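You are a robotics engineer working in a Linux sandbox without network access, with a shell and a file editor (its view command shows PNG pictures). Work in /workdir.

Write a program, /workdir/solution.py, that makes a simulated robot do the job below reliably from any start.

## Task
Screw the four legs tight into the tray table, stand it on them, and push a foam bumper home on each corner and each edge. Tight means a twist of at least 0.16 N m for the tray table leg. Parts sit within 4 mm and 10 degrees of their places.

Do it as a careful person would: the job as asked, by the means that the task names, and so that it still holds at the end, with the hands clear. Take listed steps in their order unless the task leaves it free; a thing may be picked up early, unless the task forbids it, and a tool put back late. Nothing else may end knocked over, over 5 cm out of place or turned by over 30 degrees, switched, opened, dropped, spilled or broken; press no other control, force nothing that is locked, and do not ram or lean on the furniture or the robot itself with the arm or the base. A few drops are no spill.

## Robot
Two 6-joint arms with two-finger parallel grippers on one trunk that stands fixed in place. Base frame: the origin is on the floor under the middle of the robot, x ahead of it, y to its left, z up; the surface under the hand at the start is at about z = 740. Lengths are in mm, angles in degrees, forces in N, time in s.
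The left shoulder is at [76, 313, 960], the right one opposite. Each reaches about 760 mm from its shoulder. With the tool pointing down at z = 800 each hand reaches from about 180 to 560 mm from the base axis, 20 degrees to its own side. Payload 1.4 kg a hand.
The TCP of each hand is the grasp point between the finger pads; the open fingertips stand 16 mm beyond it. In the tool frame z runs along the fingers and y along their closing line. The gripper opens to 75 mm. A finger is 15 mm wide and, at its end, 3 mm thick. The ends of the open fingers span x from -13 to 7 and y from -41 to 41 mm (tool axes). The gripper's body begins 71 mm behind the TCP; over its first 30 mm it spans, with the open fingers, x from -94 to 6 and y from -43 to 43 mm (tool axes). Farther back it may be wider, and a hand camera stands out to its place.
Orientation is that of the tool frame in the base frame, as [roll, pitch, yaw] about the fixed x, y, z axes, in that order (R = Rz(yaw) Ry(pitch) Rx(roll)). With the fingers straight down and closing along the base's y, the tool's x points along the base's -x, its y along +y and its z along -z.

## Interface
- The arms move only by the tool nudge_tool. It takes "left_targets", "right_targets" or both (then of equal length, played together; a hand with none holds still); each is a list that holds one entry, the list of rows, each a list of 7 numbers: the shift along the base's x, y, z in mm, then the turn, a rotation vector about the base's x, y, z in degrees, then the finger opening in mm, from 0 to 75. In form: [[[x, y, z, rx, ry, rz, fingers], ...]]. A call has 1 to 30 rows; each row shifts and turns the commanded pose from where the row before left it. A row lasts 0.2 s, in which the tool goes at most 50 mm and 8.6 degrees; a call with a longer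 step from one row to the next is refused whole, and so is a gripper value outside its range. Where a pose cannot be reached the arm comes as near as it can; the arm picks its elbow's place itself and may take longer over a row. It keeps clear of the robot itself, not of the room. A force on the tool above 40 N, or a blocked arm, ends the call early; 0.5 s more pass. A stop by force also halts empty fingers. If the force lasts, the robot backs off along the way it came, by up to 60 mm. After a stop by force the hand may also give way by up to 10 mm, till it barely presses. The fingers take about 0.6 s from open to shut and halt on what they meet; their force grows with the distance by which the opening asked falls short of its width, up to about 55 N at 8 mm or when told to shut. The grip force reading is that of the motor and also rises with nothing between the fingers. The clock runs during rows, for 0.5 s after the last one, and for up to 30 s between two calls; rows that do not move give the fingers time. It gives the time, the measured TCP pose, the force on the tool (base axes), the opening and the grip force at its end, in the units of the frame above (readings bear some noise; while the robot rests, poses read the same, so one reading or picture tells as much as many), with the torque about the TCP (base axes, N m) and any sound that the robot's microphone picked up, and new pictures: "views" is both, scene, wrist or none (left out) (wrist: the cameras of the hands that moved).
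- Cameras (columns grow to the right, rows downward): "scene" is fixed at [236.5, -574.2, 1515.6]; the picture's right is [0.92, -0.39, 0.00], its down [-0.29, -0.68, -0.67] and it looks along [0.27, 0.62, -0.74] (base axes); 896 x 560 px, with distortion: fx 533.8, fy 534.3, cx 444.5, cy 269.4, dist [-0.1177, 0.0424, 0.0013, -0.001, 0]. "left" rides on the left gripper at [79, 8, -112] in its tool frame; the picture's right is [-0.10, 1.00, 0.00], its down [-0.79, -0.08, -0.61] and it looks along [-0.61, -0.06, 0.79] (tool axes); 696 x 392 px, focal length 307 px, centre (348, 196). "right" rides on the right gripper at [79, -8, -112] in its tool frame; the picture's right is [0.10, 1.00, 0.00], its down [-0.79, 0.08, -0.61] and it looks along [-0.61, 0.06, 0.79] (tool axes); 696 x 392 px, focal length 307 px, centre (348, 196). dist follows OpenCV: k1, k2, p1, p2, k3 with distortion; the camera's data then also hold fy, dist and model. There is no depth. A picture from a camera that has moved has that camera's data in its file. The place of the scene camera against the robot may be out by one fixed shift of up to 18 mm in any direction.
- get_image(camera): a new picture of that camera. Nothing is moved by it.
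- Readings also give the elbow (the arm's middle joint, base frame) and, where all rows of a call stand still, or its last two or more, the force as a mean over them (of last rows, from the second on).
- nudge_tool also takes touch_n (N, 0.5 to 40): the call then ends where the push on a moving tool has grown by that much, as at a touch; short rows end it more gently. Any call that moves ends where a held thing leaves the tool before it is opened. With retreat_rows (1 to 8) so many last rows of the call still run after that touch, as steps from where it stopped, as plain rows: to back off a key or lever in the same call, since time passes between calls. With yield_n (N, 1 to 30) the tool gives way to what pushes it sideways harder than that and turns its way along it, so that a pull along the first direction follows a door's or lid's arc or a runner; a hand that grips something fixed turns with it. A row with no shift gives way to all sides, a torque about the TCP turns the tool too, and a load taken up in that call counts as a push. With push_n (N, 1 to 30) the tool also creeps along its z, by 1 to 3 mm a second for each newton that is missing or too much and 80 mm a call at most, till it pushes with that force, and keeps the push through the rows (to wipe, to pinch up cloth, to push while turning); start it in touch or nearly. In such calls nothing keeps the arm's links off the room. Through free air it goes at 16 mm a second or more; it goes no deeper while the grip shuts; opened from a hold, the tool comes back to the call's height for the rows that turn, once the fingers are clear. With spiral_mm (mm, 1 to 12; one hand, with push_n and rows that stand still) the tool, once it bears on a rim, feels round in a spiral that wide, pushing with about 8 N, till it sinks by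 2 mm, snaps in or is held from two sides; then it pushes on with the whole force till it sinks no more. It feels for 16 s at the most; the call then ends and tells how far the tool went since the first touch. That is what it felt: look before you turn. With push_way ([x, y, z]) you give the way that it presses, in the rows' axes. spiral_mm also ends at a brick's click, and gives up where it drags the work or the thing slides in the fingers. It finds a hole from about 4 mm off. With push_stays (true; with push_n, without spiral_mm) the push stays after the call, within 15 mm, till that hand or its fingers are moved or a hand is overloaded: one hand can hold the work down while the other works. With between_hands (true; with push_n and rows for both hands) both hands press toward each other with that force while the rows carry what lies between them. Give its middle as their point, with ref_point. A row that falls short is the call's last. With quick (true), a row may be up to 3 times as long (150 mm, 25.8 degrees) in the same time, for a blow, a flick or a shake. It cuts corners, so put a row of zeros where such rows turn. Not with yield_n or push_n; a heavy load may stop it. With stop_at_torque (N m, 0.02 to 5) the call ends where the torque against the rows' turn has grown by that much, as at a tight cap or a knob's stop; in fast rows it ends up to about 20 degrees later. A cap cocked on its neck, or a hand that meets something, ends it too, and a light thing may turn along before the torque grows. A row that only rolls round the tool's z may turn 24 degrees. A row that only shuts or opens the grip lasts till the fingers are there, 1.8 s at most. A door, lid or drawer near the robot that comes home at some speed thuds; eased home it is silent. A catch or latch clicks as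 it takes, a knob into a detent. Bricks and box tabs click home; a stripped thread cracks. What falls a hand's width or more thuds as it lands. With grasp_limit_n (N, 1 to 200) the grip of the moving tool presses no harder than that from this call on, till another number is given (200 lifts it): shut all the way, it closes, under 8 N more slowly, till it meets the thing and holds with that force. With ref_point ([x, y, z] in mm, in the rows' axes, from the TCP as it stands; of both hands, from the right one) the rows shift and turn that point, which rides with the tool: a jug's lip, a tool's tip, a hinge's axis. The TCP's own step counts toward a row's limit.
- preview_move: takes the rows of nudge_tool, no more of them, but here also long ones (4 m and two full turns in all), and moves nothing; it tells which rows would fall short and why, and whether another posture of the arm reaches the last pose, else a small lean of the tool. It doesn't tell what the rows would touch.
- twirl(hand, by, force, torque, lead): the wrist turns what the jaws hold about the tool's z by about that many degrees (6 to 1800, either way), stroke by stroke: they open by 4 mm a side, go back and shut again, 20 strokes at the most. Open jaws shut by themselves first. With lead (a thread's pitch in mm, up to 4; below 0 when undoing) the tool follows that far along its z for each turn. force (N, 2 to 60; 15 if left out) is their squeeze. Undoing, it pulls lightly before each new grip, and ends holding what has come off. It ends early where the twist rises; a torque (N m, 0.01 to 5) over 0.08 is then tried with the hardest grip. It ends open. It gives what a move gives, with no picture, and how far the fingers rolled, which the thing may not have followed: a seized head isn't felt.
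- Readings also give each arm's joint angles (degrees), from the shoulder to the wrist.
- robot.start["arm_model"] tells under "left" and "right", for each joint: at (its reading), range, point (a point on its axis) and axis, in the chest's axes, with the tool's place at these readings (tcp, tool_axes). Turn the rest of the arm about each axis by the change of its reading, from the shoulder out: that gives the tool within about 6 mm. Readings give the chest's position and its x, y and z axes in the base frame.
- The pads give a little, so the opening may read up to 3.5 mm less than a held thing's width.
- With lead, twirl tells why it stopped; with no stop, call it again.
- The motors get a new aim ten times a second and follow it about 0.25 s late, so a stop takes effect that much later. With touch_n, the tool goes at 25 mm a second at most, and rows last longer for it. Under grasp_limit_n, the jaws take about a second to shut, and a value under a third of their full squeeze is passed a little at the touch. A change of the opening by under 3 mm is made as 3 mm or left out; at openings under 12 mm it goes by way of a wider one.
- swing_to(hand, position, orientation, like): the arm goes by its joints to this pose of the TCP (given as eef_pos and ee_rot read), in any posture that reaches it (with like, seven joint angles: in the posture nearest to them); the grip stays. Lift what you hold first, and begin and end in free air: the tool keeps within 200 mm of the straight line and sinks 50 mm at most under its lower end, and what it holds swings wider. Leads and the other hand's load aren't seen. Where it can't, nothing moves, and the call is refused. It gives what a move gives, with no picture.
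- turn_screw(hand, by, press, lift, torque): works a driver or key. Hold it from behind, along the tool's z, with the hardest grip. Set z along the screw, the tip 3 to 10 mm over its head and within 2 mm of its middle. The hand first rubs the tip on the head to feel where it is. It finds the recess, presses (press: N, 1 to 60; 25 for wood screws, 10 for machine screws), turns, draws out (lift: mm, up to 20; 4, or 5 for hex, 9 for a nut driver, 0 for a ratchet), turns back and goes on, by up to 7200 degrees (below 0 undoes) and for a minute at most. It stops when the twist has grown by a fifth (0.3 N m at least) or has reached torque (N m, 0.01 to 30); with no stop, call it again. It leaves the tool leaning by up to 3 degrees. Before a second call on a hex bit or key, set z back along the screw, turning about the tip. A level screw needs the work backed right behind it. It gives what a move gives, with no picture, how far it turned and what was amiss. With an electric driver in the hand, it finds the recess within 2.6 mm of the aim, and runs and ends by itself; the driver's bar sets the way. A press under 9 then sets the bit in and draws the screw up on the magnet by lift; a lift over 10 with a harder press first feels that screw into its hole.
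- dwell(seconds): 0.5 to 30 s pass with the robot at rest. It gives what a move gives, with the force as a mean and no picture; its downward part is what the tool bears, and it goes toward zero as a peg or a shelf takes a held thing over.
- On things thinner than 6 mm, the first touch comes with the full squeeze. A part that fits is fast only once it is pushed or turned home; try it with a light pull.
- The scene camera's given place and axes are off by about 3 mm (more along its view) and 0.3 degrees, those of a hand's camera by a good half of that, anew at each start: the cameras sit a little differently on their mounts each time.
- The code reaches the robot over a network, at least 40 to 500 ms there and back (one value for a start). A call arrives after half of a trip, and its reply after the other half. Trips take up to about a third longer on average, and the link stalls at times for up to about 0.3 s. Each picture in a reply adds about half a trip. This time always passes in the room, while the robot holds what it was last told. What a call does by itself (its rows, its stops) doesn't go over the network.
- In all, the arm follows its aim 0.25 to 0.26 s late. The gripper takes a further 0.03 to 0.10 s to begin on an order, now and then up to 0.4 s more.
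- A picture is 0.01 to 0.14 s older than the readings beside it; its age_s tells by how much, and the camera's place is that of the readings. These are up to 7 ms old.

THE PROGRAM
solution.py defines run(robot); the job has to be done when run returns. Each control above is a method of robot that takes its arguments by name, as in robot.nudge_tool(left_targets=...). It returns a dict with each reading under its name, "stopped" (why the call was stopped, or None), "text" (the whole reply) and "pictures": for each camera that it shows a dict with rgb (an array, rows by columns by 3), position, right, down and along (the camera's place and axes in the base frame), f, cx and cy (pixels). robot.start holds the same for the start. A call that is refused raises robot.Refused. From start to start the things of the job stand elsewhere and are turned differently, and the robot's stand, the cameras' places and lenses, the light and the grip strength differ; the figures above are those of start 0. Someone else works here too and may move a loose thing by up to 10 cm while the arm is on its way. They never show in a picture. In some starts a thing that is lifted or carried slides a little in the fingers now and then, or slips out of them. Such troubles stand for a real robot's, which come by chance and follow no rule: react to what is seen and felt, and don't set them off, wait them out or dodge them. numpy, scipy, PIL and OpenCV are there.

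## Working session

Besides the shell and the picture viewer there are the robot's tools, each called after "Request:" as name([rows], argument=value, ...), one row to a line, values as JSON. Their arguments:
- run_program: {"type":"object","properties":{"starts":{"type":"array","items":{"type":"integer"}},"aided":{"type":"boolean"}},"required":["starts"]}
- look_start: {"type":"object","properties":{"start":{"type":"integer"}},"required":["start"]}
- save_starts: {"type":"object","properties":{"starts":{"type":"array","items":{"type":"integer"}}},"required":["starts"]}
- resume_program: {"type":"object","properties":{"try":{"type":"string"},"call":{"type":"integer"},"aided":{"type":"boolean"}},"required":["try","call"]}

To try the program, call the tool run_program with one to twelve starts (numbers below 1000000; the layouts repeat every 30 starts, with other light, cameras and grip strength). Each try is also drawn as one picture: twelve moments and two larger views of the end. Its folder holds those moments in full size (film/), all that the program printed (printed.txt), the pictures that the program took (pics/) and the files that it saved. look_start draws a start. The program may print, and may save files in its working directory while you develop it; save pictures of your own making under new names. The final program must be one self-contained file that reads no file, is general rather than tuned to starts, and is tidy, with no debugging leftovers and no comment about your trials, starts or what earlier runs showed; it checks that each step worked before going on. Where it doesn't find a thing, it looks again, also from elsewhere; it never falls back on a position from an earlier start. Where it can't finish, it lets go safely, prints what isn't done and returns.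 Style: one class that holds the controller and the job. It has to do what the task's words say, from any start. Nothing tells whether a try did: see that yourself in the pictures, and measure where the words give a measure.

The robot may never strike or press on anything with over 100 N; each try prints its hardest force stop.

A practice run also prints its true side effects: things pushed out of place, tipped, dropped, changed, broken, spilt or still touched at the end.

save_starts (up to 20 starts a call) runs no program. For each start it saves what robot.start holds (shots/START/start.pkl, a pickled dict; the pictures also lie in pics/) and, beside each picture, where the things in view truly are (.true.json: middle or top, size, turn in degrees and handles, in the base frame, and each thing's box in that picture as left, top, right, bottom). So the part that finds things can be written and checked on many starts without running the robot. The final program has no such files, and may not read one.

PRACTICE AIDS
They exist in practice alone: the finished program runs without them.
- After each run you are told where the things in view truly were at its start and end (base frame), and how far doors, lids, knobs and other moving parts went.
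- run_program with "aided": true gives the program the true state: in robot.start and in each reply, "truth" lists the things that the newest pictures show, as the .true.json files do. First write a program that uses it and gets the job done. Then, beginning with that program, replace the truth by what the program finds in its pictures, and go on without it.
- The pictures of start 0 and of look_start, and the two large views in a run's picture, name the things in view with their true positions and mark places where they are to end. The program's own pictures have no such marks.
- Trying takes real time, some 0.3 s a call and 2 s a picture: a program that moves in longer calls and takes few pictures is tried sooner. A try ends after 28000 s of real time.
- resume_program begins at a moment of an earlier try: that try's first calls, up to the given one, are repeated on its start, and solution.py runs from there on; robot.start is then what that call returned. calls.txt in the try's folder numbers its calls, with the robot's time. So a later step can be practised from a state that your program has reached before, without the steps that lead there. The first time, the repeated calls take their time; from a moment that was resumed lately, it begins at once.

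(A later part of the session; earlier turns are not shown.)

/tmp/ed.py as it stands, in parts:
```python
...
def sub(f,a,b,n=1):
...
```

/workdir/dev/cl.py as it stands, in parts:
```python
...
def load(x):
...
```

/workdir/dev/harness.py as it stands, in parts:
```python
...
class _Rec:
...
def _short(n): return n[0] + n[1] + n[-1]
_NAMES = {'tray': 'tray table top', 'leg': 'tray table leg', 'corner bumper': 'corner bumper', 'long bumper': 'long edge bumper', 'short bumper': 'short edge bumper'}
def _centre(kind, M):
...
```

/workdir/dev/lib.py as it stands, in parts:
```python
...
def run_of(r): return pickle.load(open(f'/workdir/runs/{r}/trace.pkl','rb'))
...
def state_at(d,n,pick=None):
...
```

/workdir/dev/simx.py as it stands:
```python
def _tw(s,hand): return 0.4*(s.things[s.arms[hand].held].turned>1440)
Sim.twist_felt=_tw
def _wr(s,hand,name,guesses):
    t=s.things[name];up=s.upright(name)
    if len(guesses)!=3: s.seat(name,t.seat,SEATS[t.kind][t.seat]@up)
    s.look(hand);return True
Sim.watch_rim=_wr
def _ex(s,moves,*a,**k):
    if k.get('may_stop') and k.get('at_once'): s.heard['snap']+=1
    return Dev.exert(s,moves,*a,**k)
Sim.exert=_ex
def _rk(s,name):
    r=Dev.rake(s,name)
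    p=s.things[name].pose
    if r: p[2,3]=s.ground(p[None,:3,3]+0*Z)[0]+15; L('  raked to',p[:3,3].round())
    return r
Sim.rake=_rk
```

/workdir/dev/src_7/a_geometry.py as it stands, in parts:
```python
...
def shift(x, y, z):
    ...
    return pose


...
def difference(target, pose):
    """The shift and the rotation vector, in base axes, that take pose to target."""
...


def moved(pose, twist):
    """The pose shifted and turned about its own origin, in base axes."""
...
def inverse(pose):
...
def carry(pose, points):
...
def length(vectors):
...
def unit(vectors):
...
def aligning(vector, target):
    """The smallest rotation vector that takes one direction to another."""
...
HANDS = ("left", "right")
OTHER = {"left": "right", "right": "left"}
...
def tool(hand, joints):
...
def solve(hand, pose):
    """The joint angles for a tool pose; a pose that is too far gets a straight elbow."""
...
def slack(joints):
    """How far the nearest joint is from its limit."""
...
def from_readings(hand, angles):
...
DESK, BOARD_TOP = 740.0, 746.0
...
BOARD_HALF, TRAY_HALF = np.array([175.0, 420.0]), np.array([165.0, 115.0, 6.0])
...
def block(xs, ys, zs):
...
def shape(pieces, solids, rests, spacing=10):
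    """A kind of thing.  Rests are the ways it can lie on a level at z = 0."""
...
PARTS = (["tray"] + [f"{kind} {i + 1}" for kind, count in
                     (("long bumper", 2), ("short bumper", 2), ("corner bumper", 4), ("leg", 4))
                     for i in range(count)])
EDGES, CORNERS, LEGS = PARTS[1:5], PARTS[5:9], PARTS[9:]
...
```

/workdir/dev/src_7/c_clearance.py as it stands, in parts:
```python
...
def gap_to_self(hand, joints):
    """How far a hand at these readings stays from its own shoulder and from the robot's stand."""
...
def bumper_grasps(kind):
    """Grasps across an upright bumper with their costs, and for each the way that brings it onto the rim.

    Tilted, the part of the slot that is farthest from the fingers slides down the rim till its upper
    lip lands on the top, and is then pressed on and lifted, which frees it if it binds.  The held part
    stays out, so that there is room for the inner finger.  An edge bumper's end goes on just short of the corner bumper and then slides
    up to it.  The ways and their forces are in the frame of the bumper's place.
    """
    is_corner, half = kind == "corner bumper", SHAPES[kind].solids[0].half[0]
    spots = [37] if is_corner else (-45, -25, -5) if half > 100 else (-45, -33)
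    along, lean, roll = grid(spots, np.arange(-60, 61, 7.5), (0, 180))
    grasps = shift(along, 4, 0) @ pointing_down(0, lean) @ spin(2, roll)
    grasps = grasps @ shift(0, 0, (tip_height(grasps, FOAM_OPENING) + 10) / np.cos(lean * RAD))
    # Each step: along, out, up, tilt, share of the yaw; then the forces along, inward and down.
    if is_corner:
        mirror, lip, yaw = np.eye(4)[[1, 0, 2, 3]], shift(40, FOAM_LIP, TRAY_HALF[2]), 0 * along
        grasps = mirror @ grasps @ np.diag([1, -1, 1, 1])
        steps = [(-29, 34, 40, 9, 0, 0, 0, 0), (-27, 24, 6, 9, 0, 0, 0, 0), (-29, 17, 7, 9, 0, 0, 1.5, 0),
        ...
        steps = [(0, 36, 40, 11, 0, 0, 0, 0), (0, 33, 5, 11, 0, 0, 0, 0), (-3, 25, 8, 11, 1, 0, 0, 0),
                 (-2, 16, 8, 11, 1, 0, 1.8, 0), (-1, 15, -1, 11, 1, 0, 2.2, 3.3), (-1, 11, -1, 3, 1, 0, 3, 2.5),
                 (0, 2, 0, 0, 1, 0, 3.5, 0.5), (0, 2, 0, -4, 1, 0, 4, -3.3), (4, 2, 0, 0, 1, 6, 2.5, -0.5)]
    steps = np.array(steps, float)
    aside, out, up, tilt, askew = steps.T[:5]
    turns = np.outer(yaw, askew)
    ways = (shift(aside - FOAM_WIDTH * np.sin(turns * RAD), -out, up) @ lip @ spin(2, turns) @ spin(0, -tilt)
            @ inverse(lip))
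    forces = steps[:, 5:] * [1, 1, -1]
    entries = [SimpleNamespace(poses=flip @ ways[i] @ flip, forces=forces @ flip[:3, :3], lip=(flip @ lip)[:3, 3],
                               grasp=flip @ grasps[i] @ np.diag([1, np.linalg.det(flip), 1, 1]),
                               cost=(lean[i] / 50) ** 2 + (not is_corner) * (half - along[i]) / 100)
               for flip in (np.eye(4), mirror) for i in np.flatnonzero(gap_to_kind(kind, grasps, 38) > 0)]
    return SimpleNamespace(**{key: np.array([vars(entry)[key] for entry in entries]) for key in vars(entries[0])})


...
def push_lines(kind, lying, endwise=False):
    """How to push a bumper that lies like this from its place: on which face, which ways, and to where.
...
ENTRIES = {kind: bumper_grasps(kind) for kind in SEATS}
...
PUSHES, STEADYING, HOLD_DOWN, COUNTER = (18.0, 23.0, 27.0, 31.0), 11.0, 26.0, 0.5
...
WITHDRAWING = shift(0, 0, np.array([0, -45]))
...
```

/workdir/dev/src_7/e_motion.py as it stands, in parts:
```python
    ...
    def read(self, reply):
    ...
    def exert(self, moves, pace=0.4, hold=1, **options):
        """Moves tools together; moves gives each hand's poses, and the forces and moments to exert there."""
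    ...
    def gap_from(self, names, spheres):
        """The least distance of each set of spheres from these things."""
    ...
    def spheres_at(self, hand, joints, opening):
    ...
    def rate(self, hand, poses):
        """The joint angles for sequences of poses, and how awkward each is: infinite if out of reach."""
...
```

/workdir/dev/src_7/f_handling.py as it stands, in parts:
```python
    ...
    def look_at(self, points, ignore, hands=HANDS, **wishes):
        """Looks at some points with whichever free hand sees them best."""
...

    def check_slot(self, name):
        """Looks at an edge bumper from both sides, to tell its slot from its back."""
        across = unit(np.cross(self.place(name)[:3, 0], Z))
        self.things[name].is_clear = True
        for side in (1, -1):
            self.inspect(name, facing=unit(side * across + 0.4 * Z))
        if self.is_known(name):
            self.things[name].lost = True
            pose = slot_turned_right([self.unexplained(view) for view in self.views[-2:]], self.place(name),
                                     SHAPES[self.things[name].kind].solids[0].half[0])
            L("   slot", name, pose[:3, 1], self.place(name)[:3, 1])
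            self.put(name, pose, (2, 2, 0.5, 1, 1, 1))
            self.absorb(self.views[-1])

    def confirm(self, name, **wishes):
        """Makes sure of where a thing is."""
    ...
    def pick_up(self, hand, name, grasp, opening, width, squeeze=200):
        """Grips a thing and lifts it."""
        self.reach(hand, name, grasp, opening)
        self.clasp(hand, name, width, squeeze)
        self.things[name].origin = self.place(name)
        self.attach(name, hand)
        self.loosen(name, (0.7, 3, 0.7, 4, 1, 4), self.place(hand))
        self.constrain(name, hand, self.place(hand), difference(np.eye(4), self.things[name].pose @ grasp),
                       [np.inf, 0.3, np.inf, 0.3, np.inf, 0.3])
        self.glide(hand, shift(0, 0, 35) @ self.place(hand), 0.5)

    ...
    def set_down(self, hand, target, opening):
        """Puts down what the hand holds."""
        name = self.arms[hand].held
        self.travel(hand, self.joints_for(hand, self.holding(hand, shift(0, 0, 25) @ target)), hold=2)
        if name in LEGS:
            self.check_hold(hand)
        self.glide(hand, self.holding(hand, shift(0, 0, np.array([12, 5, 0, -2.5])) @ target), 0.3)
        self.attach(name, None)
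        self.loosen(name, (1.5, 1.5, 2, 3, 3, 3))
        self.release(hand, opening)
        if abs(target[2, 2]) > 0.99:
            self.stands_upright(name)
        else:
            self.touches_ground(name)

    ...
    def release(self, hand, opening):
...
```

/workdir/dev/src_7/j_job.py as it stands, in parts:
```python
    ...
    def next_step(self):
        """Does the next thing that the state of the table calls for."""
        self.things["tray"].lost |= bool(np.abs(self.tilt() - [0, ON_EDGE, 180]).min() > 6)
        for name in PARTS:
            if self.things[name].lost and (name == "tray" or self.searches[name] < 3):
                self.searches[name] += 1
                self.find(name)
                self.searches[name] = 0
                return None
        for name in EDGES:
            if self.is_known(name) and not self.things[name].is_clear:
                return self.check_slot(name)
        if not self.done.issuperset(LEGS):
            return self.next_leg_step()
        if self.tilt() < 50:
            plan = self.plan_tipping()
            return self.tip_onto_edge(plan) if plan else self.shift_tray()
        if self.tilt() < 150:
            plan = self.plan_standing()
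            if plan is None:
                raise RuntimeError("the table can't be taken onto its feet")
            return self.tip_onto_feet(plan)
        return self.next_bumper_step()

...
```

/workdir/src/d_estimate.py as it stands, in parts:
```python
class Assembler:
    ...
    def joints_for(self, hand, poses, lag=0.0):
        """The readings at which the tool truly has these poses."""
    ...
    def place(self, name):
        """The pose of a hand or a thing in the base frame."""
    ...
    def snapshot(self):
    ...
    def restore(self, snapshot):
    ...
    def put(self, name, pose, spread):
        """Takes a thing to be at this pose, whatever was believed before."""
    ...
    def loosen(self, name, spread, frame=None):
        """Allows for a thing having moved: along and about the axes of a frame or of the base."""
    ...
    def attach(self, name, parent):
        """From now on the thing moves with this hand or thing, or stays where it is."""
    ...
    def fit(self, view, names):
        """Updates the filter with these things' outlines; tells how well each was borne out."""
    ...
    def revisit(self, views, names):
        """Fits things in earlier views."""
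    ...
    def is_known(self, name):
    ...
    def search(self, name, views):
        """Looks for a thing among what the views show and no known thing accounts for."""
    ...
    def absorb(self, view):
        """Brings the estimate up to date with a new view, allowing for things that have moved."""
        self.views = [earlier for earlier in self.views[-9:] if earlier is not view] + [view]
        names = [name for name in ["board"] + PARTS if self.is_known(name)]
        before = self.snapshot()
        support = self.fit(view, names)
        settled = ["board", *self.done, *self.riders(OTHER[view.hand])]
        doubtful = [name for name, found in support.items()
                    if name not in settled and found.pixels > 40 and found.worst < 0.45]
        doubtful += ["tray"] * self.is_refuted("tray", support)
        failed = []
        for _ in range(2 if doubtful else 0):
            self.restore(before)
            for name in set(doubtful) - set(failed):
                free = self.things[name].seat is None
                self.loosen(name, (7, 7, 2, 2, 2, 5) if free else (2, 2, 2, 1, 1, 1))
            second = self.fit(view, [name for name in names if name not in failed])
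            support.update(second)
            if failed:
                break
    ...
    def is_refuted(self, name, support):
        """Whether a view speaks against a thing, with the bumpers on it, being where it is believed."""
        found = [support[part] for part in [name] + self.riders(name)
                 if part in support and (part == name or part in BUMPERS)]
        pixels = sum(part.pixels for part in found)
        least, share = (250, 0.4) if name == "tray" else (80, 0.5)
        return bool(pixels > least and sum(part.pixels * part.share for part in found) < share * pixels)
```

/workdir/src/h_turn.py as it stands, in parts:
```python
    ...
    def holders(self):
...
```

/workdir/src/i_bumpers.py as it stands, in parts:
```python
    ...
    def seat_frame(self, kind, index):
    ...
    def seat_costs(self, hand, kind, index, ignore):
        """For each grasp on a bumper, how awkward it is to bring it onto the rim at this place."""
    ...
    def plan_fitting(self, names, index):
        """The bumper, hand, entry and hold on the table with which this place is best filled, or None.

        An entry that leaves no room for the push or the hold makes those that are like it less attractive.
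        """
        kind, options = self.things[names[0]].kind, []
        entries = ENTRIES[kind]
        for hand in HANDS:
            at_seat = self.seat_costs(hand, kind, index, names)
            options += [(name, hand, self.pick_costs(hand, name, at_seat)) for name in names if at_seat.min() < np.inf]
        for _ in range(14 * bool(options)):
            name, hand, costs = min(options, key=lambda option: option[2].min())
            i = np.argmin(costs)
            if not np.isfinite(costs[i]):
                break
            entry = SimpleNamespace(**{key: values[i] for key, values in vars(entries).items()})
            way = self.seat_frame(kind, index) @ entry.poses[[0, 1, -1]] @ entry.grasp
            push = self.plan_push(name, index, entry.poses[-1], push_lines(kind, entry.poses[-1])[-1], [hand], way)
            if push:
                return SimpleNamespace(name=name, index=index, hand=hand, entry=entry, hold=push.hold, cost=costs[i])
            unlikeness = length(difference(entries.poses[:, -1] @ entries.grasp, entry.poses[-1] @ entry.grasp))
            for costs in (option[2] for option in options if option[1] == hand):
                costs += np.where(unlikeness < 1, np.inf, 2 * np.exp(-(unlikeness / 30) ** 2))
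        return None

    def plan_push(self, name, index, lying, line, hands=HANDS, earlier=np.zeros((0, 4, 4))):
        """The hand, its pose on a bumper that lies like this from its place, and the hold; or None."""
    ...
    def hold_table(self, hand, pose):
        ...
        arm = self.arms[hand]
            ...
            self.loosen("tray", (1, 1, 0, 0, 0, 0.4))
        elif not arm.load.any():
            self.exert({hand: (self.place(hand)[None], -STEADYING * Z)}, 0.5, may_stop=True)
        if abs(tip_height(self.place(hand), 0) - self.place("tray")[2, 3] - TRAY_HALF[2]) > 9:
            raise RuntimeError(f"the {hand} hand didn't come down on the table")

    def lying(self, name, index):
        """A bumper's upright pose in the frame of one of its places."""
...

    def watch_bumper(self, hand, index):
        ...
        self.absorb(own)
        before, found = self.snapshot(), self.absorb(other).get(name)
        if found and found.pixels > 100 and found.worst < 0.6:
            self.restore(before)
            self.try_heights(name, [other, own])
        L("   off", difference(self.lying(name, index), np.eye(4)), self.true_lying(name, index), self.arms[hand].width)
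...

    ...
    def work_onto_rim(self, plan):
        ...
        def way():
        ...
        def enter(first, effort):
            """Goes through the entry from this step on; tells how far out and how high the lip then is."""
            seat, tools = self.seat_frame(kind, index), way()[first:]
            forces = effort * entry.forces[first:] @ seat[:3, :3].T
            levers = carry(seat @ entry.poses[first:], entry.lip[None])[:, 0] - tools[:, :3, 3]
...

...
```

```bash
cd /workdir; export OMP_NUM_THREADS=1 OPENBLAS_NUM_THREADS=1; python3 - <<'E'
exec(open('/workdir/dev/ed.py').read())
sub('src/f_handling.py','''        """Grips a thing and lifts it."""
''','''        """Grips a thing, which then lies flat against the pads, and lifts it."""
''')
sub('src/f_handling.py','''        self.attach(name, hand)
        self.loosen(name, (0.7, 3''','''        self.attach(name, hand)
        grasp = moved(grasp, np.r_[0, 0, 0, aligning(grasp[:3, 1], unit(grasp[:3, 1] * [1, 1, 0]))])
        self.loosen(name, (0.7, 3''')
sub('src/f_handling.py','''        self.loosen(name, (1.5, 1.5, 2, 3, 3, 3))
''','''        self.loosen(name, (1.5, 1.5, 2, 3, 3, 3))
        self.things[name].is_clear = name not in EDGES
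''')
import json,glob
from collections import Counter
C={}
for f in glob.glob('shots/*/pics/000_scene.true.json'):
    T=json.load(open(f));T=T if isinstance(T,list) else T['things']
    b=[t for t in T if 'board' in t['name']][0];s=int(f.split('/')[1]);C[s]=(int(b['centre'][0]),int(b['centre'][1]))
print(sorted(C.items()));print(Counter(v[0] for v in C.values()))
E
grep -n -A8 "^def aligning\|^def moved\|^def slack" src/a_geometry.py | grep -v '^--' | cut -d- -f2- | head -40; grep -n "STRETCHED" src/a_geometry.py; cat dev/sw.py; grep -E "fitting|MISHAP" runs/064_start49/log.txt | sed -e 's/ bumper//; s/  */ /g' | cut -c1-150 | head -20
```

```text
[(0, (460, 60)), (1, (460, 10)), (2, (360, -40)), (3, (460, -90)), (4, (410, 110)), (5, (360, 60)), (6, (360, 110)), (7, (410, -40)), (8, (360, 60)), (9, (460, -40)), (10, (360, 110)), (11, (360, 60)), (12, (460, 110)), (13, (410, -40)), (14, (410, 110)), (15, (460, -40)), (16, (360, -90)), (17, (460, 60)), (18, (410, 60)), (19, (510, -90)), (20, (360, 60)), (21, (360, -40)), (22, (360, 10)), (23, (360, -40)), (24, (460, 10)), (25, (460, 160)), (26, (460, 10)), (27, (460, 60)), (28, (360, 60)), (29, (360, 60)), (47, (460, 60)), (100, (360, 110)), (101, (360, 60)), (102, (460, 110)), (103, (410, -40)), (104, (410, 110)), (105, (460, -40)), (106, (360, -90)), (107, (460, 60)), (108, (410, 60)), (109, (510, -90)), (110, (360, 60)), (111, (360, -40)), (112, (360, 10)), (113, (360, -40)), (114, (460, 10)), (115, (460, 160)), (116, (460, 10)), (117, (460, 60)), (118, (360, 60))]
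Counter({360: 21, 460: 19, 410: 8, 510: 2})
54:def moved(pose, twist):
    """The pose shifted and turned about its own origin, in base axes."""
    return shift(*pose[:3, 3]) @ motion(np.asarray(twist, float)) @ shift(*-pose[:3, 3]) @ pose


def inverse(pose):
    return np.linalg.inv(pose)


90:def aligning(vector, target):
    """The smallest rotation vector that takes one direction to another."""
    axis = np.cross(vector, target)
    return unit(axis) * np.arctan2(length(axis), vector @ target) / RAD


def grid(*values):
    """All combinations of the given values, as one flat array for each."""
    return [axis.ravel().astype(float) for axis in np.meshgrid(*values, indexing="ij")]
157:def slack(joints):
    """How far the nearest joint is from its limit."""
    return np.minimum(joints - LOWEST, HIGHEST - joints).min(-1)


def joint_axes(frames):
    return np.stack([frames[..., i, :3, axis] for i, axis in enumerate(AXES)], -2)


112:STRETCHED, CROOKED = 36.0, 83.0
exec(open('/workdir/dev/sim.py').read().split("if __name__")[0])
a=sim_state('063_start20:360')
for h in HANDS: a.arms[h].held=None
for n in BUMPERS:
    a.put(n,shift(900,900,500),np.ones(6))
T0=a.place('tray').copy(); part=int(sys.argv[1])
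for x in (335,350,365,380,395,410,425)[part::2]:
  for y,yaw in ((-30,0),(80,0),(135,0),(-30,-9),(80,9),(80,-9)):
    T=shift(x,y,884)@spin(2,90+yaw)@spin(0,180); a.things['tray'].pose=T
    out=[];t=time.time()
    for kind in SEATS:
        name=[n for n in BUMPERS if a.things[n].kind==kind][0]
        for i in sorted(range(len(SEATS[kind])),key=lambda i:(-round(a.seat_frame(kind,i)[0,3]/120),-a.seat_frame(kind,i)[1,3])):
            cs=[a.seat_costs(h,kind,i,[name]) for h in HANDS]
            p=a.plan_push(name,i,np.eye(4),push_lines(kind,np.eye(4))[0])
            out.append(f"{kind[0]}{'/'.join(str(int(np.isfinite(c).sum())) for c in cs)}:{min(c.min() for c in cs):.0f}:{p.cost if p else np.inf:.0f}")
    print(x,y,yaw,' '.join(f'{o:14}' for o in out),flush=True)
[256 794] MISHAP the leg 3 didn't find its stud ['next_step', 'next_leg_step', 'set_on_stud']
[265 813] MISHAP the leg 3 has moved ['next_step', 'next_leg_step', 'set_on_stud', 'pick_up', 'reach']
[270 820] MISHAP the leg 3 has moved ['next_step', 'next_leg_step', 'set_on_stud', 'pick_up', 'reach']
[328 999] MISHAP a move was stopped: stopped in row 9 (left hand): the held thing left the tool; the commanded pose is now the measured one ['next_ste
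[385 1159] fitting 0 [ 550.4 -235.5] None
[385 1159] fitting 1 [545.5 94.5] corner 3 left 3.1 at [39.8 4. 6.8] [-0.4 0. -0.9] q [-23. 37. 75. 47. -10. -27.] hold [418. -97. 904.]
[409 1226] fitting 0 [ 552.4 -236.2] None
[409 1226] fitting 3 [ 322.4 -239.3] corner 2 right 6.5 at [ 4. 39.2 5.3] [ 0. -0.4 -0.9] q [ 41. 19. 111. 66. 19. -47.] hold [460. -4. 903.]
[438 1310] fitting 0 [ 550.2 -237.7] None
[438 1310] fitting 2 [316. 89.4] corner 1 left 3.1 at [37. 4. 5.6] [ 0. 0. -1.] q [-52. 23. 96. 60. -0. 33.] hold [441. -78. 904.]
[465 1383] fitting 0 [ 551. -234.7] None
[474 1409] fitting 0 [ 551.1 -234.7] corner 4 right 2.8 at [ 4. 38.8 6.7] [ 0. -0.3 -1. ] q [ 6. 41. 69. 57. 2. 6.] hold [439. -62. 903.]
[506 1496] fitting 0 [551.7 -71. ] None
[506 1496] fitting 1 [321.8 -72.7] None
[515 1522] fitting 0 [551. -71.3] None
[515 1522] fitting 1 [321. -74.3] long 1 left 3.2 at [-8.9 4. 6.7] [ 0.5 0. -0.9] q [-56. 21. 101. 28. 8. 11.] hold [ 383. -179. 903.]
[558 1649] fitting 0 [548. -70.2] None
[558 1649] fitting 1 [ 438.2 -238.7] short 1 right 2.3 at [32.2 4. 6.3] [ 0.1 0. -1. ] q [ 4. 37. 76. 62. 4. 22.] hold [420. 1. 904.]
[604 1776] fitting 0 [546.7 -71.3] None
[604 1776] fitting 0 [428.2 91.3] None
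```

```bash
cd /workdir; export OMP_NUM_THREADS=1 OPENBLAS_NUM_THREADS=1; cat > /tmp/a.py <<'E'
exec(open('/workdir/dev/lib.py').read())
import re
R=[];S=[]
for r in sorted(glob.glob('runs/06[34]*')):
    r=r[5:];d=run_of(r);log=open(f'runs/{r}/log.txt').read()
    for n in map(int,re.findall(r'\[(\d+) \d+\] MARK entry',log)):
        a=state_at(d,n)
        for h,arm in a.arms.items():
            if arm.held=='tray':
                e=difference(tool(h,arm.command),tool(h,arm.joints));c=d['calls'][n-1]
                R.append((length(e[:3]),length(e[3:]),c[h+'_ft_force'][2],r,n))
    for m in re.finditer(r'\[(\d+) \d+\] STOPPED stopped in row (\d+) \((\w+) hand\): the arm was blocked.*\n(?:.*\n){0,2}?.*pushed \[(.*?)\] (\w+)',log):
        S.append((m[2],'pusher' if m[3]==m[5] else 'holder',round(length(np.array(m[4].split(),float)[3:5]))))
print(S)
A=np.array([x[:3] for x in R]);print(len(A),np.percentile(A,[5,25,50,75,95,100],axis=0).T)
print([x for x in R if x[3]=='064_start42' and x[4]==567]); print(sorted(R)[-4:]);print(sorted(R,key=lambda x:x[1])[-4:])
E
python3 /tmp/a.py | sed 's/np.float64//g; s/\([0-9]\.[0-9]\)[0-9]*/\1/g'
```

```text
[('18', 'pusher', 23), ('14', 'holder', 18), ('18', 'pusher', 23), ('18', 'pusher', 23), ('18', 'pusher', 23), ('17', 'pusher', 23), ('17', 'pusher', 23), ('19', 'pusher', 23), ('20', 'holder', 9), ('20', 'holder', 18), ('18', 'pusher', 23), ('17', 'pusher', 23), ('17', 'pusher', 23), ('16', 'pusher', 23), ('18', 'pusher', 23), ('18', 'holder', 18), ('13', 'holder', 18), ('19', 'holder', 18), ('17', 'pusher', 23), ('18', 'pusher', 23), ('15', 'pusher', 27), ('20', 'holder', 9)]
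173 [[ 38.5  56.1  71.6  89.4 107.1 115.5]
 [  6.4   9.5  13.2  16.8  19.6  21.6]
 [ 13.5  14.7  15.3  15.9  16.8  18.3]]
[((111.9), (20.6), 14.8, '064_start42', 567)]
[((111.9), (20.6), 14.8, '064_start42', 567), ((113.3), (19.5), 14.5, '064_start42', 389), ((115.1), (21.5), 14.4, '064_start40', 547), ((115.4), (20.6), 13.6, '064_start40', 267)]
[((115.4), (20.6), 13.6, '064_start40', 267), ((107.9), (20.9), 15.6, '063_start11', 561), ((110.5), (21.0), 15.1, '063_start15', 436), ((115.1), (21.5), 14.4, '064_start40', 547)]
```

```bash
cd /workdir; export OMP_NUM_THREADS=1 OPENBLAS_NUM_THREADS=1; cat > /tmp/a.py <<'E'
exec(open('/workdir/dev/sim.py').read().split("if __name__")[0])
d=run_of('064_start49');print([n for n in d['marks'] if 495<n<520])
a=state_at(d,max(n for n in d['marks'] if n<=506));_REC=_Rec(SimpleNamespace(Refused=Exception,start={}))
for h in HANDS: a.arms[h].held=None
for n in EDGES: print(n,a.place(n)[:3,3])
kind='long bumper';name='long bumper 2';T0=a.place('tray').copy();print(T0[:3,3])
for n in EDGES: a.put(n,shift(900,900,500),np.ones(6))
E=ENTRIES[kind]
for x,y in ((433,-72),(423,-72),(423,-110),(423,-140),(430,-140),(423,-170)):
    a.things['tray'].pose=shift(x-T0[0,3],y-T0[1,3],0)@T0
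    ways=a.seat_frame(kind,0)@E.poses[:,[0,1,-2,-1]]@E.grasp[:,None];ways=np.concatenate([ways,ways[:,-1:]@WITHDRAWING[1]],1)
    J=solve('right',ways);sl=slack(J);i=np.argmax(sl.min(1));c=a.seat_costs('right',kind,0,[name])
    lying=E.poses[i,-1]
    ps=[a.plan_push(name,0,l,push_lines(kind,l)[-1]) for l in (lying,np.eye(4))]
    print(x,y,'n',np.isfinite(c).sum(),round(c.min(),1),'slack',sl[i],'q3',J[i,:,2],'q4',J[i,:,3],E.grasp[i,:3,3],E.grasp[i,:3,2],[p and round(p.cost,1) for p in ps])
E
python3 /tmp/a.py
```

```text
[499, 506, 511, 515]
long bumper 1 [ 510.1 -378.9  763.5]
long bumper 2 [ 510.4 -316.9  763.1]
short bumper 1 [ 429.4 -440.1  763.8]
short bumper 2 [ 589.  -442.1  763.3]
[436.8 -71.8 884.3]
433 -72 n 0 inf slack [27.9 27.9 31.6 33.  30.6] q3 [57.  64.4 70.6 75.2 76.9] q4 [44.6 36.7 25.7 21.4 28.6] [-1.6  4.   3.8] [ 0.9  0.  -0.5] [np.float64(7.8), np.float64(9.5)]
423 -72 n 1 10.6 slack [32.5 36.  38.  39.7 37.8] q3 [57.5 65.4 65.3 71.  72. ] q4 [48.2 40.1 36.9 31.7 38.5] [-1.4  4.   4.9] [ 0.8  0.  -0.6] [np.float64(5.5), np.float64(6.1)]
423 -110 n 2 8.6 slack [33.5 34.2 36.1 37.5 35.8] q3 [58.5 66.4 66.5 72.3 71.7] q4 [52.6 44.6 40.7 35.3 43.4] [-1.4  4.   4.9] [ 0.8  0.  -0.6] [np.float64(4.6), np.float64(4.6)]
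423 -140 n 4 8.0 slack [30.5 33.  34.7 36.  34.4] q3 [57.8 65.8 66.3 72.1 70.4] q4 [57.  49.  44.6 39.  48.1] [-1.4  4.   4.9] [ 0.8  0.  -0.6] [np.float64(4.2), np.float64(4.1)]
430 -140 n 3 9.7 slack [28.6 33.  34.7 35.9 34.4] q3 [53.7 62.3 62.7 69.  67.2] q4 [58.9 50.7 46.3 40.5 49.4] [-1.4  4.   4.9] [ 0.8  0.  -0.6] [np.float64(4.8), np.float64(4.7)]
423 -170 n 9 7.1 slack [25.2 30.9 33.5 34.6 33.3] q3 [55.9 64.2 64.9 71.  67.9] q4 [62.3 54.2 49.4 43.5 53.5] [-1.4  4.   4.9] [ 0.8  0.  -0.6] [np.float64(4.1), np.float64(3.9)]
```

```bash
cd /workdir; export OMP_NUM_THREADS=1 OPENBLAS_NUM_THREADS=1; cat >> /tmp/a.py <<'E'
a.things['tray'].pose=T0
ways=a.seat_frame(kind,0)@E.poses[:,[0,1,-2,-1]]@E.grasp[:,None];ways=np.concatenate([ways,ways[:,-1:]@WITHDRAWING[1]],1)
for h in HANDS:
  J,c=a.rate(h,ways)
  for i in np.flatnonzero(np.isfinite(c)):
    sp=a.spheres_at(h,a.joints_for(h,ways[i]),34)
    g={n:a.gap_from([n],sp) for n in ['tray']+CORNERS};n=min(g,key=lambda n:g[n].min())
    k=np.argmin(g[n]);per=[a.gap_from([n],sp[k,j:j+1]) for j in range(sp.shape[1])]
    print(h,E.grasp[i,:3,3],E.grasp[i,:3,2],int(E.grasp[i,1,1]),int(E.lip[i,0]),'c',round(c[i],1),'slack',round(slack(J[i]).min()),n[:3],g[n],'sphere',np.argmin(per),'self',round(gap_to_self(h,a.joints_for(h,ways[i])).min()))
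E
python3 /tmp/a.py | tail -n +13 | head -50; sed -n 1,40p src/c_clearance.py
```

```text
left [1.6 4.  3.8] [-0.9  0.  -0.5] -1 113 c 2.4 slack 18 cor [ -4.6 -12.8 -38.6 -39.6 -18.1] sphere 46 self 303
right [-1.6  4.   3.8] [ 0.9  0.  -0.5] 1 -113 c 1.0 slack 27 cor [ -4.  -12.5 -39.1 -40.1 -18.8] sphere 46 self 275
right [-1.4  4.   4.9] [ 0.8  0.  -0.6] 1 -113 c 1.7 slack 21 cor [  9.1 -16.2 -39.8 -38.8  -8.2] sphere 46 self 272
right [-0.7  4.   5.7] [ 0.7  0.  -0.7] 1 -113 c 3.4 slack 14 cor [ 26.6  -7.  -19.2 -18.   14.2] sphere 46 self 252
# ------------------------------------------------------------------------------------ clearance

# Spheres as (x, z, radius) in a finger's plane, and as (x, y, z, radius) in the frames of the links.
FINGER_SPHERES = np.array([
    [-2, 14, 1.6], [6, 14, 1.6], [-8, 5, 2], [6, 5, 2], [-13, -3, 2.3], [5.5, -3, 2.3],
    [-19, -12, 2.8], [-7, -12, 2.8], [5, -12, 2.8], [-29, -28, 6], [-13, -28, 6], [2, -28, 6],
    [-42, -50, 11], [-22, -50, 11], [-3, -50, 11], [-64, -64, 11], [-84, -68, 11]])
BODY_SPHERES = np.array([[x, y, -86, 17] for x in (-79, -44, -9) for y in (-28, 0, 28)]
                        + [[-44, 0, -122, 34], [15, 0, -125, 16], [48, 0, -125, 16], [88, 0, -125, 30]])
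LINK_SPHERES = {1: np.array([[0, 0, z, 48] for z in (135, 200, 264)]),
                2: np.array([[-60, 0, z, 40] for z in (20, 75, 130, 185, 240)]),
                3: np.array([[0, 0, 37, 38], [-35, 0, 70, 34], [0, 0, 74, 38], [-70, 0, 88, 38]])}
SHOULDER_SPHERES = np.array([[0, 0, 0, 62], [0, 0, 70, 44], [0, 0, 135, 44], [0, 0, 200, 44]])
ARM_GAP, SPARSE = 38.0, np.r_[0, 7, 12, 15, 17, 24, 29, 32, 34, 36, 40, 42:59]


def hand_spheres(opening):
    """The spheres, as rows of place and radius, that cover a hand; the fingers' come first."""
    x, z, radius = FINGER_SPHERES.T
    return np.concatenate([np.c_[x, side * (opening / 2 + radius), z, radius] for side in (-1, 1)]
                          + [BODY_SPHERES])


def arm_spheres(frames, opening):
    groups = {6: hand_spheres(opening), **LINK_SPHERES}
    return np.concatenate([placed_spheres(frames[..., link, :, :], spheres)
                           for link, spheres in groups.items()], -2)


def placed_spheres(pose, spheres):
    centres = carry(pose, spheres[..., :3])
    return np.concatenate([centres, np.broadcast_to(spheres[..., 3:], centres.shape[:-1] + (1,))], -1)


ROBOT_SOLIDS = [solid((-100, 174), (-440, 440), (780, 860)), solid((-95, -5), (-45, 45), (860, 2000), True)] + [
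    solid((10, 110), (y - 50, y + 50), (860, 985), True) for y in (-300, 300)]


def gap_to(part, pose, spheres):
    """The distance of each sphere from a solid of a thing that has this pose."""
```

```bash
cd /workdir; export OMP_NUM_THREADS=1 OPENBLAS_NUM_THREADS=1; rm -rf /tmp/srcx; cp -r src dev/src_x; sed -i 's/else (-45, -25, -5) if half > 100/else (-85, -65, -45, -25, -5, 15, 35) if half > 100/' dev/src_x/c_clearance.py; SRC=dev/src_x python3 /tmp/a.py | tail -n +7 | cut -c1-170 | awk 'NR<=6{print $1,$2,$3,$4,$5} NR>6'
```

```text
433 -72 n 2 8.7
423 -72 n 4 6.5
423 -110 n 6 4.7
423 -140 n 8 4.2
430 -140 n 6 5.9
423 -170 n 18 4.1
left [1.6 4.  3.8] [-0.9  0.  -0.5] -1 113 c 2.4 slack 18 cor [ -4.6 -12.8 -38.6 -39.6 -18.1] sphere 46 self 303
left [21.6  4.   3.8] [-0.9  0.  -0.5] -1 113 c 1.3 slack 23 cor [ -4.6 -12.7 -38.6 -38.6  -1.3] sphere 46 self 300
left [21.4  4.   4.9] [-0.8  0.  -0.6] -1 113 c 5.3 slack 8 cor [  8.3 -16.4 -40.4 -38.2   3.2] sphere 46 self 279
left [41.6  4.   3.8] [-0.9  0.  -0.5] -1 113 c 0.8 slack 27 cor [  1.1  -5.5 -28.4 -23.9  11.9] sphere 46 self 282
left [41.4  4.   4.9] [-0.8  0.  -0.6] -1 113 c 2.9 slack 16 cor [ 12.5  -7.8 -27.4 -23.5  14.6] sphere 46 self 279
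right [-1.6  4.   3.8] [ 0.9  0.  -0.5] 1 -113 c 1.0 slack 27 cor [ -4.  -12.5 -39.1 -40.1 -18.8] sphere 46 self 275
right [-1.4  4.   4.9] [ 0.8  0.  -0.6] 1 -113 c 1.7 slack 21 cor [  9.1 -16.2 -39.8 -38.8  -8.2] sphere 46 self 272
right [-0.7  4.   5.7] [ 0.7  0.  -0.7] 1 -113 c 3.4 slack 14 cor [ 26.6  -7.  -19.2 -18.   14.2] sphere 46 self 252
right [-21.6   4.    3.8] [ 0.9  0.  -0.5] 1 -113 c 1.1 slack 27 cor [ -4.  -12.5 -39.2 -39.1  -2.1] sphere 46 self 270
right [-21.4   4.    4.9] [ 0.8  0.  -0.6] 1 -113 c 1.6 slack 22 cor [  9.1 -16.2 -39.8 -38.8   2.9] sphere 46 self 268
right [-20.7   4.    5.7] [ 0.7  0.  -0.7] 1 -113 c 2.8 slack 16 cor [ 26.6  -7.  -19.1 -18.   19. ] sphere 46 self 256
right [-19.9   4.    6.4] [ 0.6  0.  -0.8] 1 -113 c 7.3 slack 5 cor [45.  10.1  0.9  2.  39. ] sphere 46 self 226
right [-41.6   4.    3.8] [ 0.9  0.  -0.5] 1 -113 c 1.3 slack 26 cor [  1.3  -5.6 -29.  -24.6  11.1] sphere 46 self 265
right [-41.4   4.    4.9] [ 0.8  0.  -0.6] 1 -113 c 1.7 slack 22 cor [ 13.1  -8.1 -28.2 -24.3  14. ] sphere 46 self 264
right [-40.7   4.    5.7] [ 0.7  0.  -0.7] 1 -113 c 2.5 slack 17 cor [ 28.7  -2.6 -18.6 -16.4  26. ] sphere 46 self 258
right [-39.9   4.    6.4] [ 0.6  0.  -0.8] 1 -113 c 4.6 slack 10 cor [45.7 11.3  0.9  2.1 42.8] sphere 46 self 232
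```

```bash
cd /workdir; export OMP_NUM_THREADS=1 OPENBLAS_NUM_THREADS=1; rm -rf dev/src_x; python3 - <<'E'
exec(open('/workdir/dev/ed.py').read())
sub('src/c_clearance.py','(-45, -25, -5) if half > 100','(-45, -25, -5, 15) if half > 100')
sub('src/c_clearance.py','cost=(lean[i] / 50) ** 2 + (not is_corner) * (half - along[i]) / 100)','cost=costs[i])')
sub('src/c_clearance.py','''    forces = steps[:, 5:] * [1, 1, -1]
''','''    forces = steps[:, 5:] * [1, 1, -1]
    costs = (lean / 50) ** 2 + (not is_corner) * ((half - along) / 100 + 5 * (along > 0))
''')
sub('src/d_estimate.py','''        support = self.fit(view, names)
        settled =''','''        support = self.fit(view, names)
        if self.is_refuted("board", support):
            self.restore(before)
            for name in names:
                self.things[name].lost = self.things[name].parent is None
            return {}
        settled =''')
sub('src/d_estimate.py','''(250, 0.4) if name == "tray" else (80, 0.5)''','''{"board": (350, 0.1), "tray": (250, 0.4)}.get(name, (80, 0.5))''')
sub('src/f_handling.py','''    def check_slot(self, name):''','''    def find_board(self):
        """Finds the board after it has slid on the desk, and takes what lay on it to have gone along."""
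        before, views = self.place("board"), []
        for hand in self.holders():
            self.release(hand, self.arms[hand].opening)
        for end in (1, -1):
            corners = carry(before, block(BOARD_HALF[0] * np.array([-1, 0, 1]), end * (BOARD_HALF[1] - [0, 100]), [0]))
            self.look_at(corners, [], away=330, facing=Z)
            views.append(self.views[-1])
        if not self.search("board", views):
            raise RuntimeError("the work board was not found")
        riding = [name for name in PARTS if self.things[name].lost and self.place(name)[2, 3] > DESK]
        for name in riding:
            self.things[name].pose = self.place("board") @ inverse(before) @ self.place(name)
            self.things[name].lost = False
            self.loosen(name, (6, 6, 0, 0, 0, 2))
        self.revisit(views, riding)
        self.confirm("tray")

    def check_slot(self, name):''')
sub('src/j_job.py','''        self.things["tray"].lost |= bool(''','''        if self.things["board"].lost:
            return self.find_board()
        self.things["tray"].lost |= bool(''')
sub('src/i_bumpers.py','''        elif not arm.load.any():
            self.exert({hand: (self.place(hand)[None], -STEADYING * Z)}, 0.5, may_stop=True)
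        if abs(tip''','''        else:
            self.keep_pressing(hand)
        if abs(tip''')
sub('src/i_bumpers.py','''    def lying(self, name, index):''','''    def keep_pressing(self, hand):
        """A stop takes the strain out of both arms, so the hand on the table may have to press anew."""
        if not self.arms[hand].load.any():
            self.exert({hand: (self.place(hand)[None], -STEADYING * Z)}, 0.5, may_stop=True)

    def lying(self, name, index):''')
sub('src/i_bumpers.py','''            seat, tools = self.seat_frame(kind, index), way()[first:]
''','''            self.keep_pressing(OTHER[hand])
            seat, tools = self.seat_frame(kind, index), way()[first:]
''')
sub('src/i_bumpers.py','''        before, found = self.snapshot(), self.absorb(other).get(name)
''','''        before, found = self.snapshot(), self.absorb(other).get(name)
        if not self.is_known("tray"):
            raise RuntimeError("the table has slid away")
''')
E
grep -n "BOARD_HALF" src/a_geometry.py; cat dev/sim.py | head -70
```

```text
209:BOARD_HALF, TRAY_HALF = np.array([175.0, 420.0]), np.array([165.0, 115.0, 6.0])
"""sim.py MAIN state...   (state: start number of /tmp/sv, or run:call) kinematic dry run without pictures"""
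exec(open('/workdir/dev/lib.py').read())
VERB='-v' in sys.argv
import collections
class Fake:
    class Refused(Exception): pass
    def __init__(s,a): s.a=a
    def __getattr__(s,name):
        def call(**k):
            _REC.n+=1;_REC.t+=.6;d=collections.defaultdict(lambda:[0,0,0]);d['stopped']=None;d['text']=''
            if _REC.n>3000: raise SystemExit('too many calls')
            for h in HANDS:
                arm=s.a.arms[h];d[h+'_joint angles']=to_readings(h,arm.aim);d[h+'_grip_width']=max(arm.opening,s.a.fake_width.get(h,0) if arm.opening<1 else 0)
                for r in k.get(h+'_targets',[[]])[0]: assert max(length(np.array(r[:3]))/50,length(np.array(r[3:6]))/8.6)<=(3 if k.get('quick') else 1),r
            _REC.t+=.2*max(len(k.get(h+'_targets',[[]])[0]) for h in HANDS)
            return d
        return call
class Sim(Dev):
    def look(s,hand):
        s.pics+=1;_REC.n+=1;_REC.t+=1.1
        return {n:SimpleNamespace(pixels=300,share=1,worst=1) for n in s.things}
    def pictures(s,*hands):
        s.pics+=len(hands);_REC.n+=1;_REC.t+=1.1;return list(hands)
    def absorb(s,view): return {n:SimpleNamespace(pixels=300,share=1,worst=1) for n in s.things}
    def survey(s): pass
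    def clasp(s,hand,name,width,*a,**k):
        s.fake_width[hand]=width-1;return super().clasp(hand,name,width,*a,**k)
    def learn_friction(s,*a): pass
def sim_state(x):
    a=Sim.__new__(Sim);a.views=[];a.trace=[];a.marks={}
    if ':' in x: r,n=x.split(':');_load(a,pickle.loads(run_of(r)['marks'][int(n)]))
    else: _load(a,pickle.load(open(f'/workdir/dev/sv/sv{x}.pkl','rb')))
    a.robot=Fake(a);a.pics=0;a.fake_width={h:x.width for h,x in a.arms.items() if x.held}
    for arm in a.arms.values(): arm.size=(392,696);arm.focal=307;arm.centre=np.array([347.5,195.5])
    return a
_REC=SimpleNamespace(n=0,t=0,truth=None)
if os.path.exists('/workdir/dev/simx.py'): exec(open('/workdir/dev/simx.py').read())
if __name__=='__main__' and sys.argv[0].endswith('sim.py'):
    exec(open(f'/workdir/dev/{sys.argv[1]}.py').read())
    for x in [x for x in sys.argv[2:] if x!='-v']:
        a=sim_state(x);_REC.n=_REC.t=0;t=time.time()
        try: main(a)
        except BaseException: print(_tb.format_exc()[-900:])
        print('==',x,'calls',_REC.n,'pics',a.pics,'t',round(_REC.t),'cpu',round(time.time()-t),flush=True)
```

```bash
cd /workdir; export OMP_NUM_THREADS=1 OPENBLAS_NUM_THREADS=1; cat > /tmp/a.py <<'E'
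exec(open('/workdir/dev/lib.py').read())
for r in sorted(glob.glob('runs/06[34]*')):
  d=run_of(r[5:])
  for i,c in enumerate(d['calls']):
    if 'out of reach' in c['text']:
        k=c['call'][1];print(r,c['n'],{a[0]:(len(b[0]) if 'targets' in a else b) for a,b in k.items()},[l for l in c['text'].split('\n') if 'out of reach' in l][0][:260])
        for cc in d['calls'][i-1:i+3]: print('    ',cc['call'][0][:5],*[from_readings(h,cc[h+'_joint angles']).round() for h in HANDS],cc['left_eef_pos'],cc['right_eef_pos'])
E
python3 /tmp/a.py; awk '{n=substr($1,2)+0; if (n>=594) print}' runs/064_start42/log.txt | grep -E "MISHAP|SOUND|MARK [fcsp]|fitting.*None" | sed -e 's/array//; s/ bumper//; s/  */ /g' | cut -c1-100 | head -40
```

```text
runs/063_start2 483 {'l': 26, 'q': True} left hand out of reach, approached as far as the arm can: row 20 (row 20: the arm would meet the other arm; short by 5.0 mm and 2.0 degrees)
     nudge [-24.  45.  59.  52.  14. -45.] [ 31.   9. 121.  14.  -5.  57.] [507.0, 21.4, 928.1] [384.0, -47.3, 906.8]
     nudge [-40.  32.  72.  45.  -5. -80.] [ 31.   9. 121.  14.  -5.  57.] [449.8, -63.1, 967.1] [384.0, -47.3, 906.8]
     swing [-40.  32.  72.  45.  -5. -80.] [ 31.   9. 121.  14.  -5.  57.] [449.9, -63.0, 966.3] [384.0, -47.3, 906.8]
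     swing [-40.  32.  72.  45.  -5. -80.] [ 31.   9. 121.  14.  -5.  57.] [450.1, -62.8, 966.3] [384.0, -47.3, 906.8]
runs/063_start2 555 {'r': 29, 'l': 29} left hand out of reach, approached as far as the arm can: row 15 (row 15: the arm would meet the robot's body; short by 9.0 mm and 2.0 degrees)
     nudge [-63.  10. 127.   9. -22.  77.] [ 24.  50.  57.  52. -12.  36.] [325.7, -1.5, 900.6] [509.8, -29.6, 884.3]
     nudge [-63.  11. 127.   9. -22.  76.] [ 25.  49.  61.  52. -18.  24.] [324.3, 2.3, 893.1] [486.9, -28.5, 874.8]
     swing [-63.  11. 127.   9. -22.  76.] [ 24.  49.  61.  51. -17.  24.] [324.6, 2.3, 893.0] [493.3, -30.5, 875.9]
     swing [-63.  10. 127.   8. -23.  76.] [ 24.  49.  61.  51. -17.  24.] [328.1, -1.7, 904.3] [493.5, -30.6, 875.9]
runs/063_start20 273 {'r': 20} right hand out of reach, approached as far as the arm can: row 17 (row 17: the arm would meet the robot's body; short by 4.0 mm and 1.0 degrees)
     swing [ 35. -16. 100.  80.   0.  -0.] [ 88.  27. 128. -30.  56. -47.] [232.1, 419.7, 1055.1] [228.2, 90.5, 894.3]
     nudge [ 35. -16. 100.  80.   0.  -0.] [ 89.  27. 128. -30.  57. -46.] [232.1, 419.7, 1055.1] [225.5, 90.4, 892.9]
     swing [ 35. -16. 100.  80.   0.  -0.] [ 89.  27. 128. -30.  57. -46.] [232.1, 419.7, 1055.1] [226.4, 90.3, 893.4]
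     nudge [ 35. -16. 100.  80.   0.  -0.] [ 95.  22. 128. -18.  62. -37.] [232.1, 419.7, 1055.1] [185.5, 77.1, 907.0]
runs/063_start8 277 {'l': 15} left hand out of reach, approached as far as the arm can: row 1 (row 1: the arm can't take that pose from this posture; short by 0.0 mm and 4.0 degrees)
     nudge [-66.   9. 139. -13. -60.  56.] [ 19.  36.  74.  66. -40.   2.] [335.6, 81.7, 935.8] [400.7, -69.8, 944.6]
     nudge [-66.   9. 139. -13. -60.  56.] [ 19.  36.  74.  66. -40.   2.] [335.7, 82.6, 935.2] [400.5, -69.8, 944.6]
     swing [-66.   9. 139. -13. -60.  56.] [ 19.  36.  74.  66. -40.   2.] [335.7, 82.7, 935.1] [400.5, -69.8, 944.6]
     nudge [-75.  18. 144. -10. -66.  40.] [ 19.  36.  74.  66. -40.   2.] [284.7, 90.8, 880.0] [400.2, -69.7, 944.5]
runs/064_start31 121 {'l': 5} left hand out of reach, approached as far as the arm can: row 1 (row 1: the arm can't take that pose from this posture; short by 0.0 mm and 3.0 degrees)
     nudge [-40.  28.  95.  59.  -3.  33.] [-36. -16. 100.  80.   0.  -0.] [340.1, 106.7, 871.2] [226.6, -420.9, 1053.8]
     nudge [-40.  28.  95.  59.  -3.  32.] [-36. -16. 100.  80.   0.  -0.] [340.4, 107.5, 871.2] [226.6, -420.9, 1053.8]
     swing [-40.  28.  95.  59.  -3.  32.] [-36. -16. 100.  80.   0.  -0.] [340.6, 107.8, 871.2] [226.6, -420.9, 1053.8]
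     nudge [-40.  26.  88.  68.  -3.  32.] [-36. -16. 100.  80.   0.  -0.] [342.8, 107.6, 916.5] [226.6, -420.9, 1053.8]
runs/064_start31 262 {'r': 15} right hand out of reach, approached as far as the arm can: row 1 (row 1: the arm can't take that pose from this posture; short by 0.0 mm and 3.0 degrees)
     nudge [ 35. -16. 100.  80.   0.  -0.] [ 66.  12. 142. -43.  30. -67.] [230.1, 418.9, 1054.9] [335.8, 30.8, 937.9]
     nudge [ 35. -16. 100.  80.   0.  -0.] [ 66.  12. 142. -43.  29. -67.] [230.0, 418.9, 1054.8] [334.8, 31.0, 935.8]
     swing [ 35. -16. 100.  80.   0.  -0.] [ 66.  12. 142. -42.  29. -67.] [230.0, 418.9, 1054.7] [334.0, 31.0, 934.4]
     nudge [ 35. -16. 100.  80.   0.  -0.] [ 77.  22. 149. -57.  40. -62.] [229.9, 418.9, 1055.0] [274.8, 31.1, 882.1]
runs/064_start39 637 {'r': 24, 'q': True} right hand out of reach, approached as far as the arm can: row 18 (row 18: the arm would meet the other arm; short by 4.0 mm and 1.0 degrees)
     nudge [-43.  44.  62.  48.  16. -33.] [ 16.  -7. 127.  46.  -2.   1.] [392.4, -108.3, 915.5] [297.4, -229.0, 908.3]
     nudge [-43.  44.  62.  48.  16. -33.] [ 31.   7. 106.  46.  18. -41.] [392.4, -108.0, 915.6] [404.0, -188.0, 963.1]
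     swing [-43.  44.  62.  48.  16. -33.] [ 31.   7. 106.  46.  18. -41.] [392.4, -107.9, 915.6] [404.2, -188.5, 963.3]
     nudge [-39.  47.  56.  58.  16. -28.] [ 30.   7. 106.  46.  18. -41.] [406.5, -69.9, 913.9] [404.8, -189.8, 963.4]
runs/064_start42 594 {'l': 28, 'q': True} left hand out of reach, approached as far as the arm can: row 26 (row 26: the arm would meet the other arm; short by 4.0 mm and 1.0 degrees)
     nudge [-25.  24.  44.  77.  -5. -61.] [49. 41. 76. 26. -8. 65.] [460.9, 87.9, 1137.8] [380.1, 167.7, 900.6]
     nudge [-21.  33.  64.  69.  -8. -80.] [49. 41. 76. 26. -8. 65.] [488.8, 114.0, 971.3] [380.1, 167.8, 900.5]
     nudge [-19.  39.  46.  76.  -8. -78.] [49. 41. 76. 26. -8. 65.] [521.3, 118.9, 1013.6] [380.2, 167.8, 900.5]
     swing [-19.  39.  46.  76.  -8. -78.] [49. 41. 76. 25. -9. 65.] [521.3, 119.0, 1013.6] [381.0, 171.3, 905.5]
runs/064_start42 616 {'r': 18, 'q': True} right hand out of reach, approached as far as the arm can: row 16 (row 16: the arm can't take that pose from this posture; short by 31.0 mm and 5.0 degrees)
     nudge [-15.  32.  54.  76.  -2. -78.] [ 60.  26.  85.  49.  24. -92.] [502.1, 142.1, 1029.6] [383.2, 38.9, 970.7]
     nudge [-15.  32.  54.  76.  -2. -78.] [ 18. -37.  67.  70.  14. -64.] [502.1, 142.4, 1029.9] [225.0, -331.5, 1355.5]
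     swing [-15.  32.  54.  76.  -2. -78.] [ 20. -37.  67.  71.  16. -64.] [502.1, 142.5, 1029.9] [225.1, -330.1, 1355.2]
     swing [-15.  32.  54.  76.  -2. -78.] [ 20. -37.  67.  71.  16. -64.] [501.8, 142.5, 1028.6] [225.0, -330.5, 1355.2]
runs/064_start42 690 {'r': 17, 'q': True} right hand out of reach, approached as far as the arm can: row 4 (row 4: the arm would meet the other arm; short by 4.0 mm and 1.0 degrees)
     nudge [-24.  48.  53.  60.   7.  31.] [ 60.  22.  96.  33.  16. -80.] [530.4, 97.2, 910.3] [369.1, 57.5, 943.8]
     nudge [-24.  48.  53.  60.   7.  31.] [ 60.  19.  96.  37.  16. -79.] [530.5, 97.0, 910.2] [359.9, 49.1, 958.7]
     swing [-24.  48.  53.  60.   7.  31.] [ 60.  19.  96.  37.  16. -79.] [530.5, 96.9, 910.2] [359.8, 47.7, 957.8]
     swing [-24.  48.  52.  60.   7.  31.] [ 60.  19.  96.  37.  16. -79.] [531.5, 96.8, 911.4] [359.9, 47.7, 957.8]
[594 1660] MISHAP a move was stopped: out of reach ['find_on_rim', 'look_at', 'travel', 'follow', 'd
[597 1665] MARK push_home long 2
[610 1713] MISHAP the long 2 has come off the rim ['next_step', 'next_bumper_step', 'push_home', 'fi
[614 1720] MARK find long 2
[617 1729] MISHAP a move was stopped: out of reach ['look_at', 'travel', 'park', 'follow', 'drive']
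[619 1731] MARK find long 2
[623 1740] MARK check_slot long 2
[627 1748] MARK find long 2
[631 1756] MARK check_slot long 2
[635 1764] fitting 1 [446. 208.3] None
[635 1764] MARK pick_up left long 2 10
[640 1776] MARK set_down left
[644 1791] MARK fit_bumper 
[644 1791] MARK pick_up left long 2 12
[663 1838] MARK push_home long 2
[674 1863] MARK push_home long 2
[688 1905] MARK push_home long 2
[691 1913] MISHAP a move was stopped: out of reach ['push_home', 'hold_table', 'travel', 'follow', '
```

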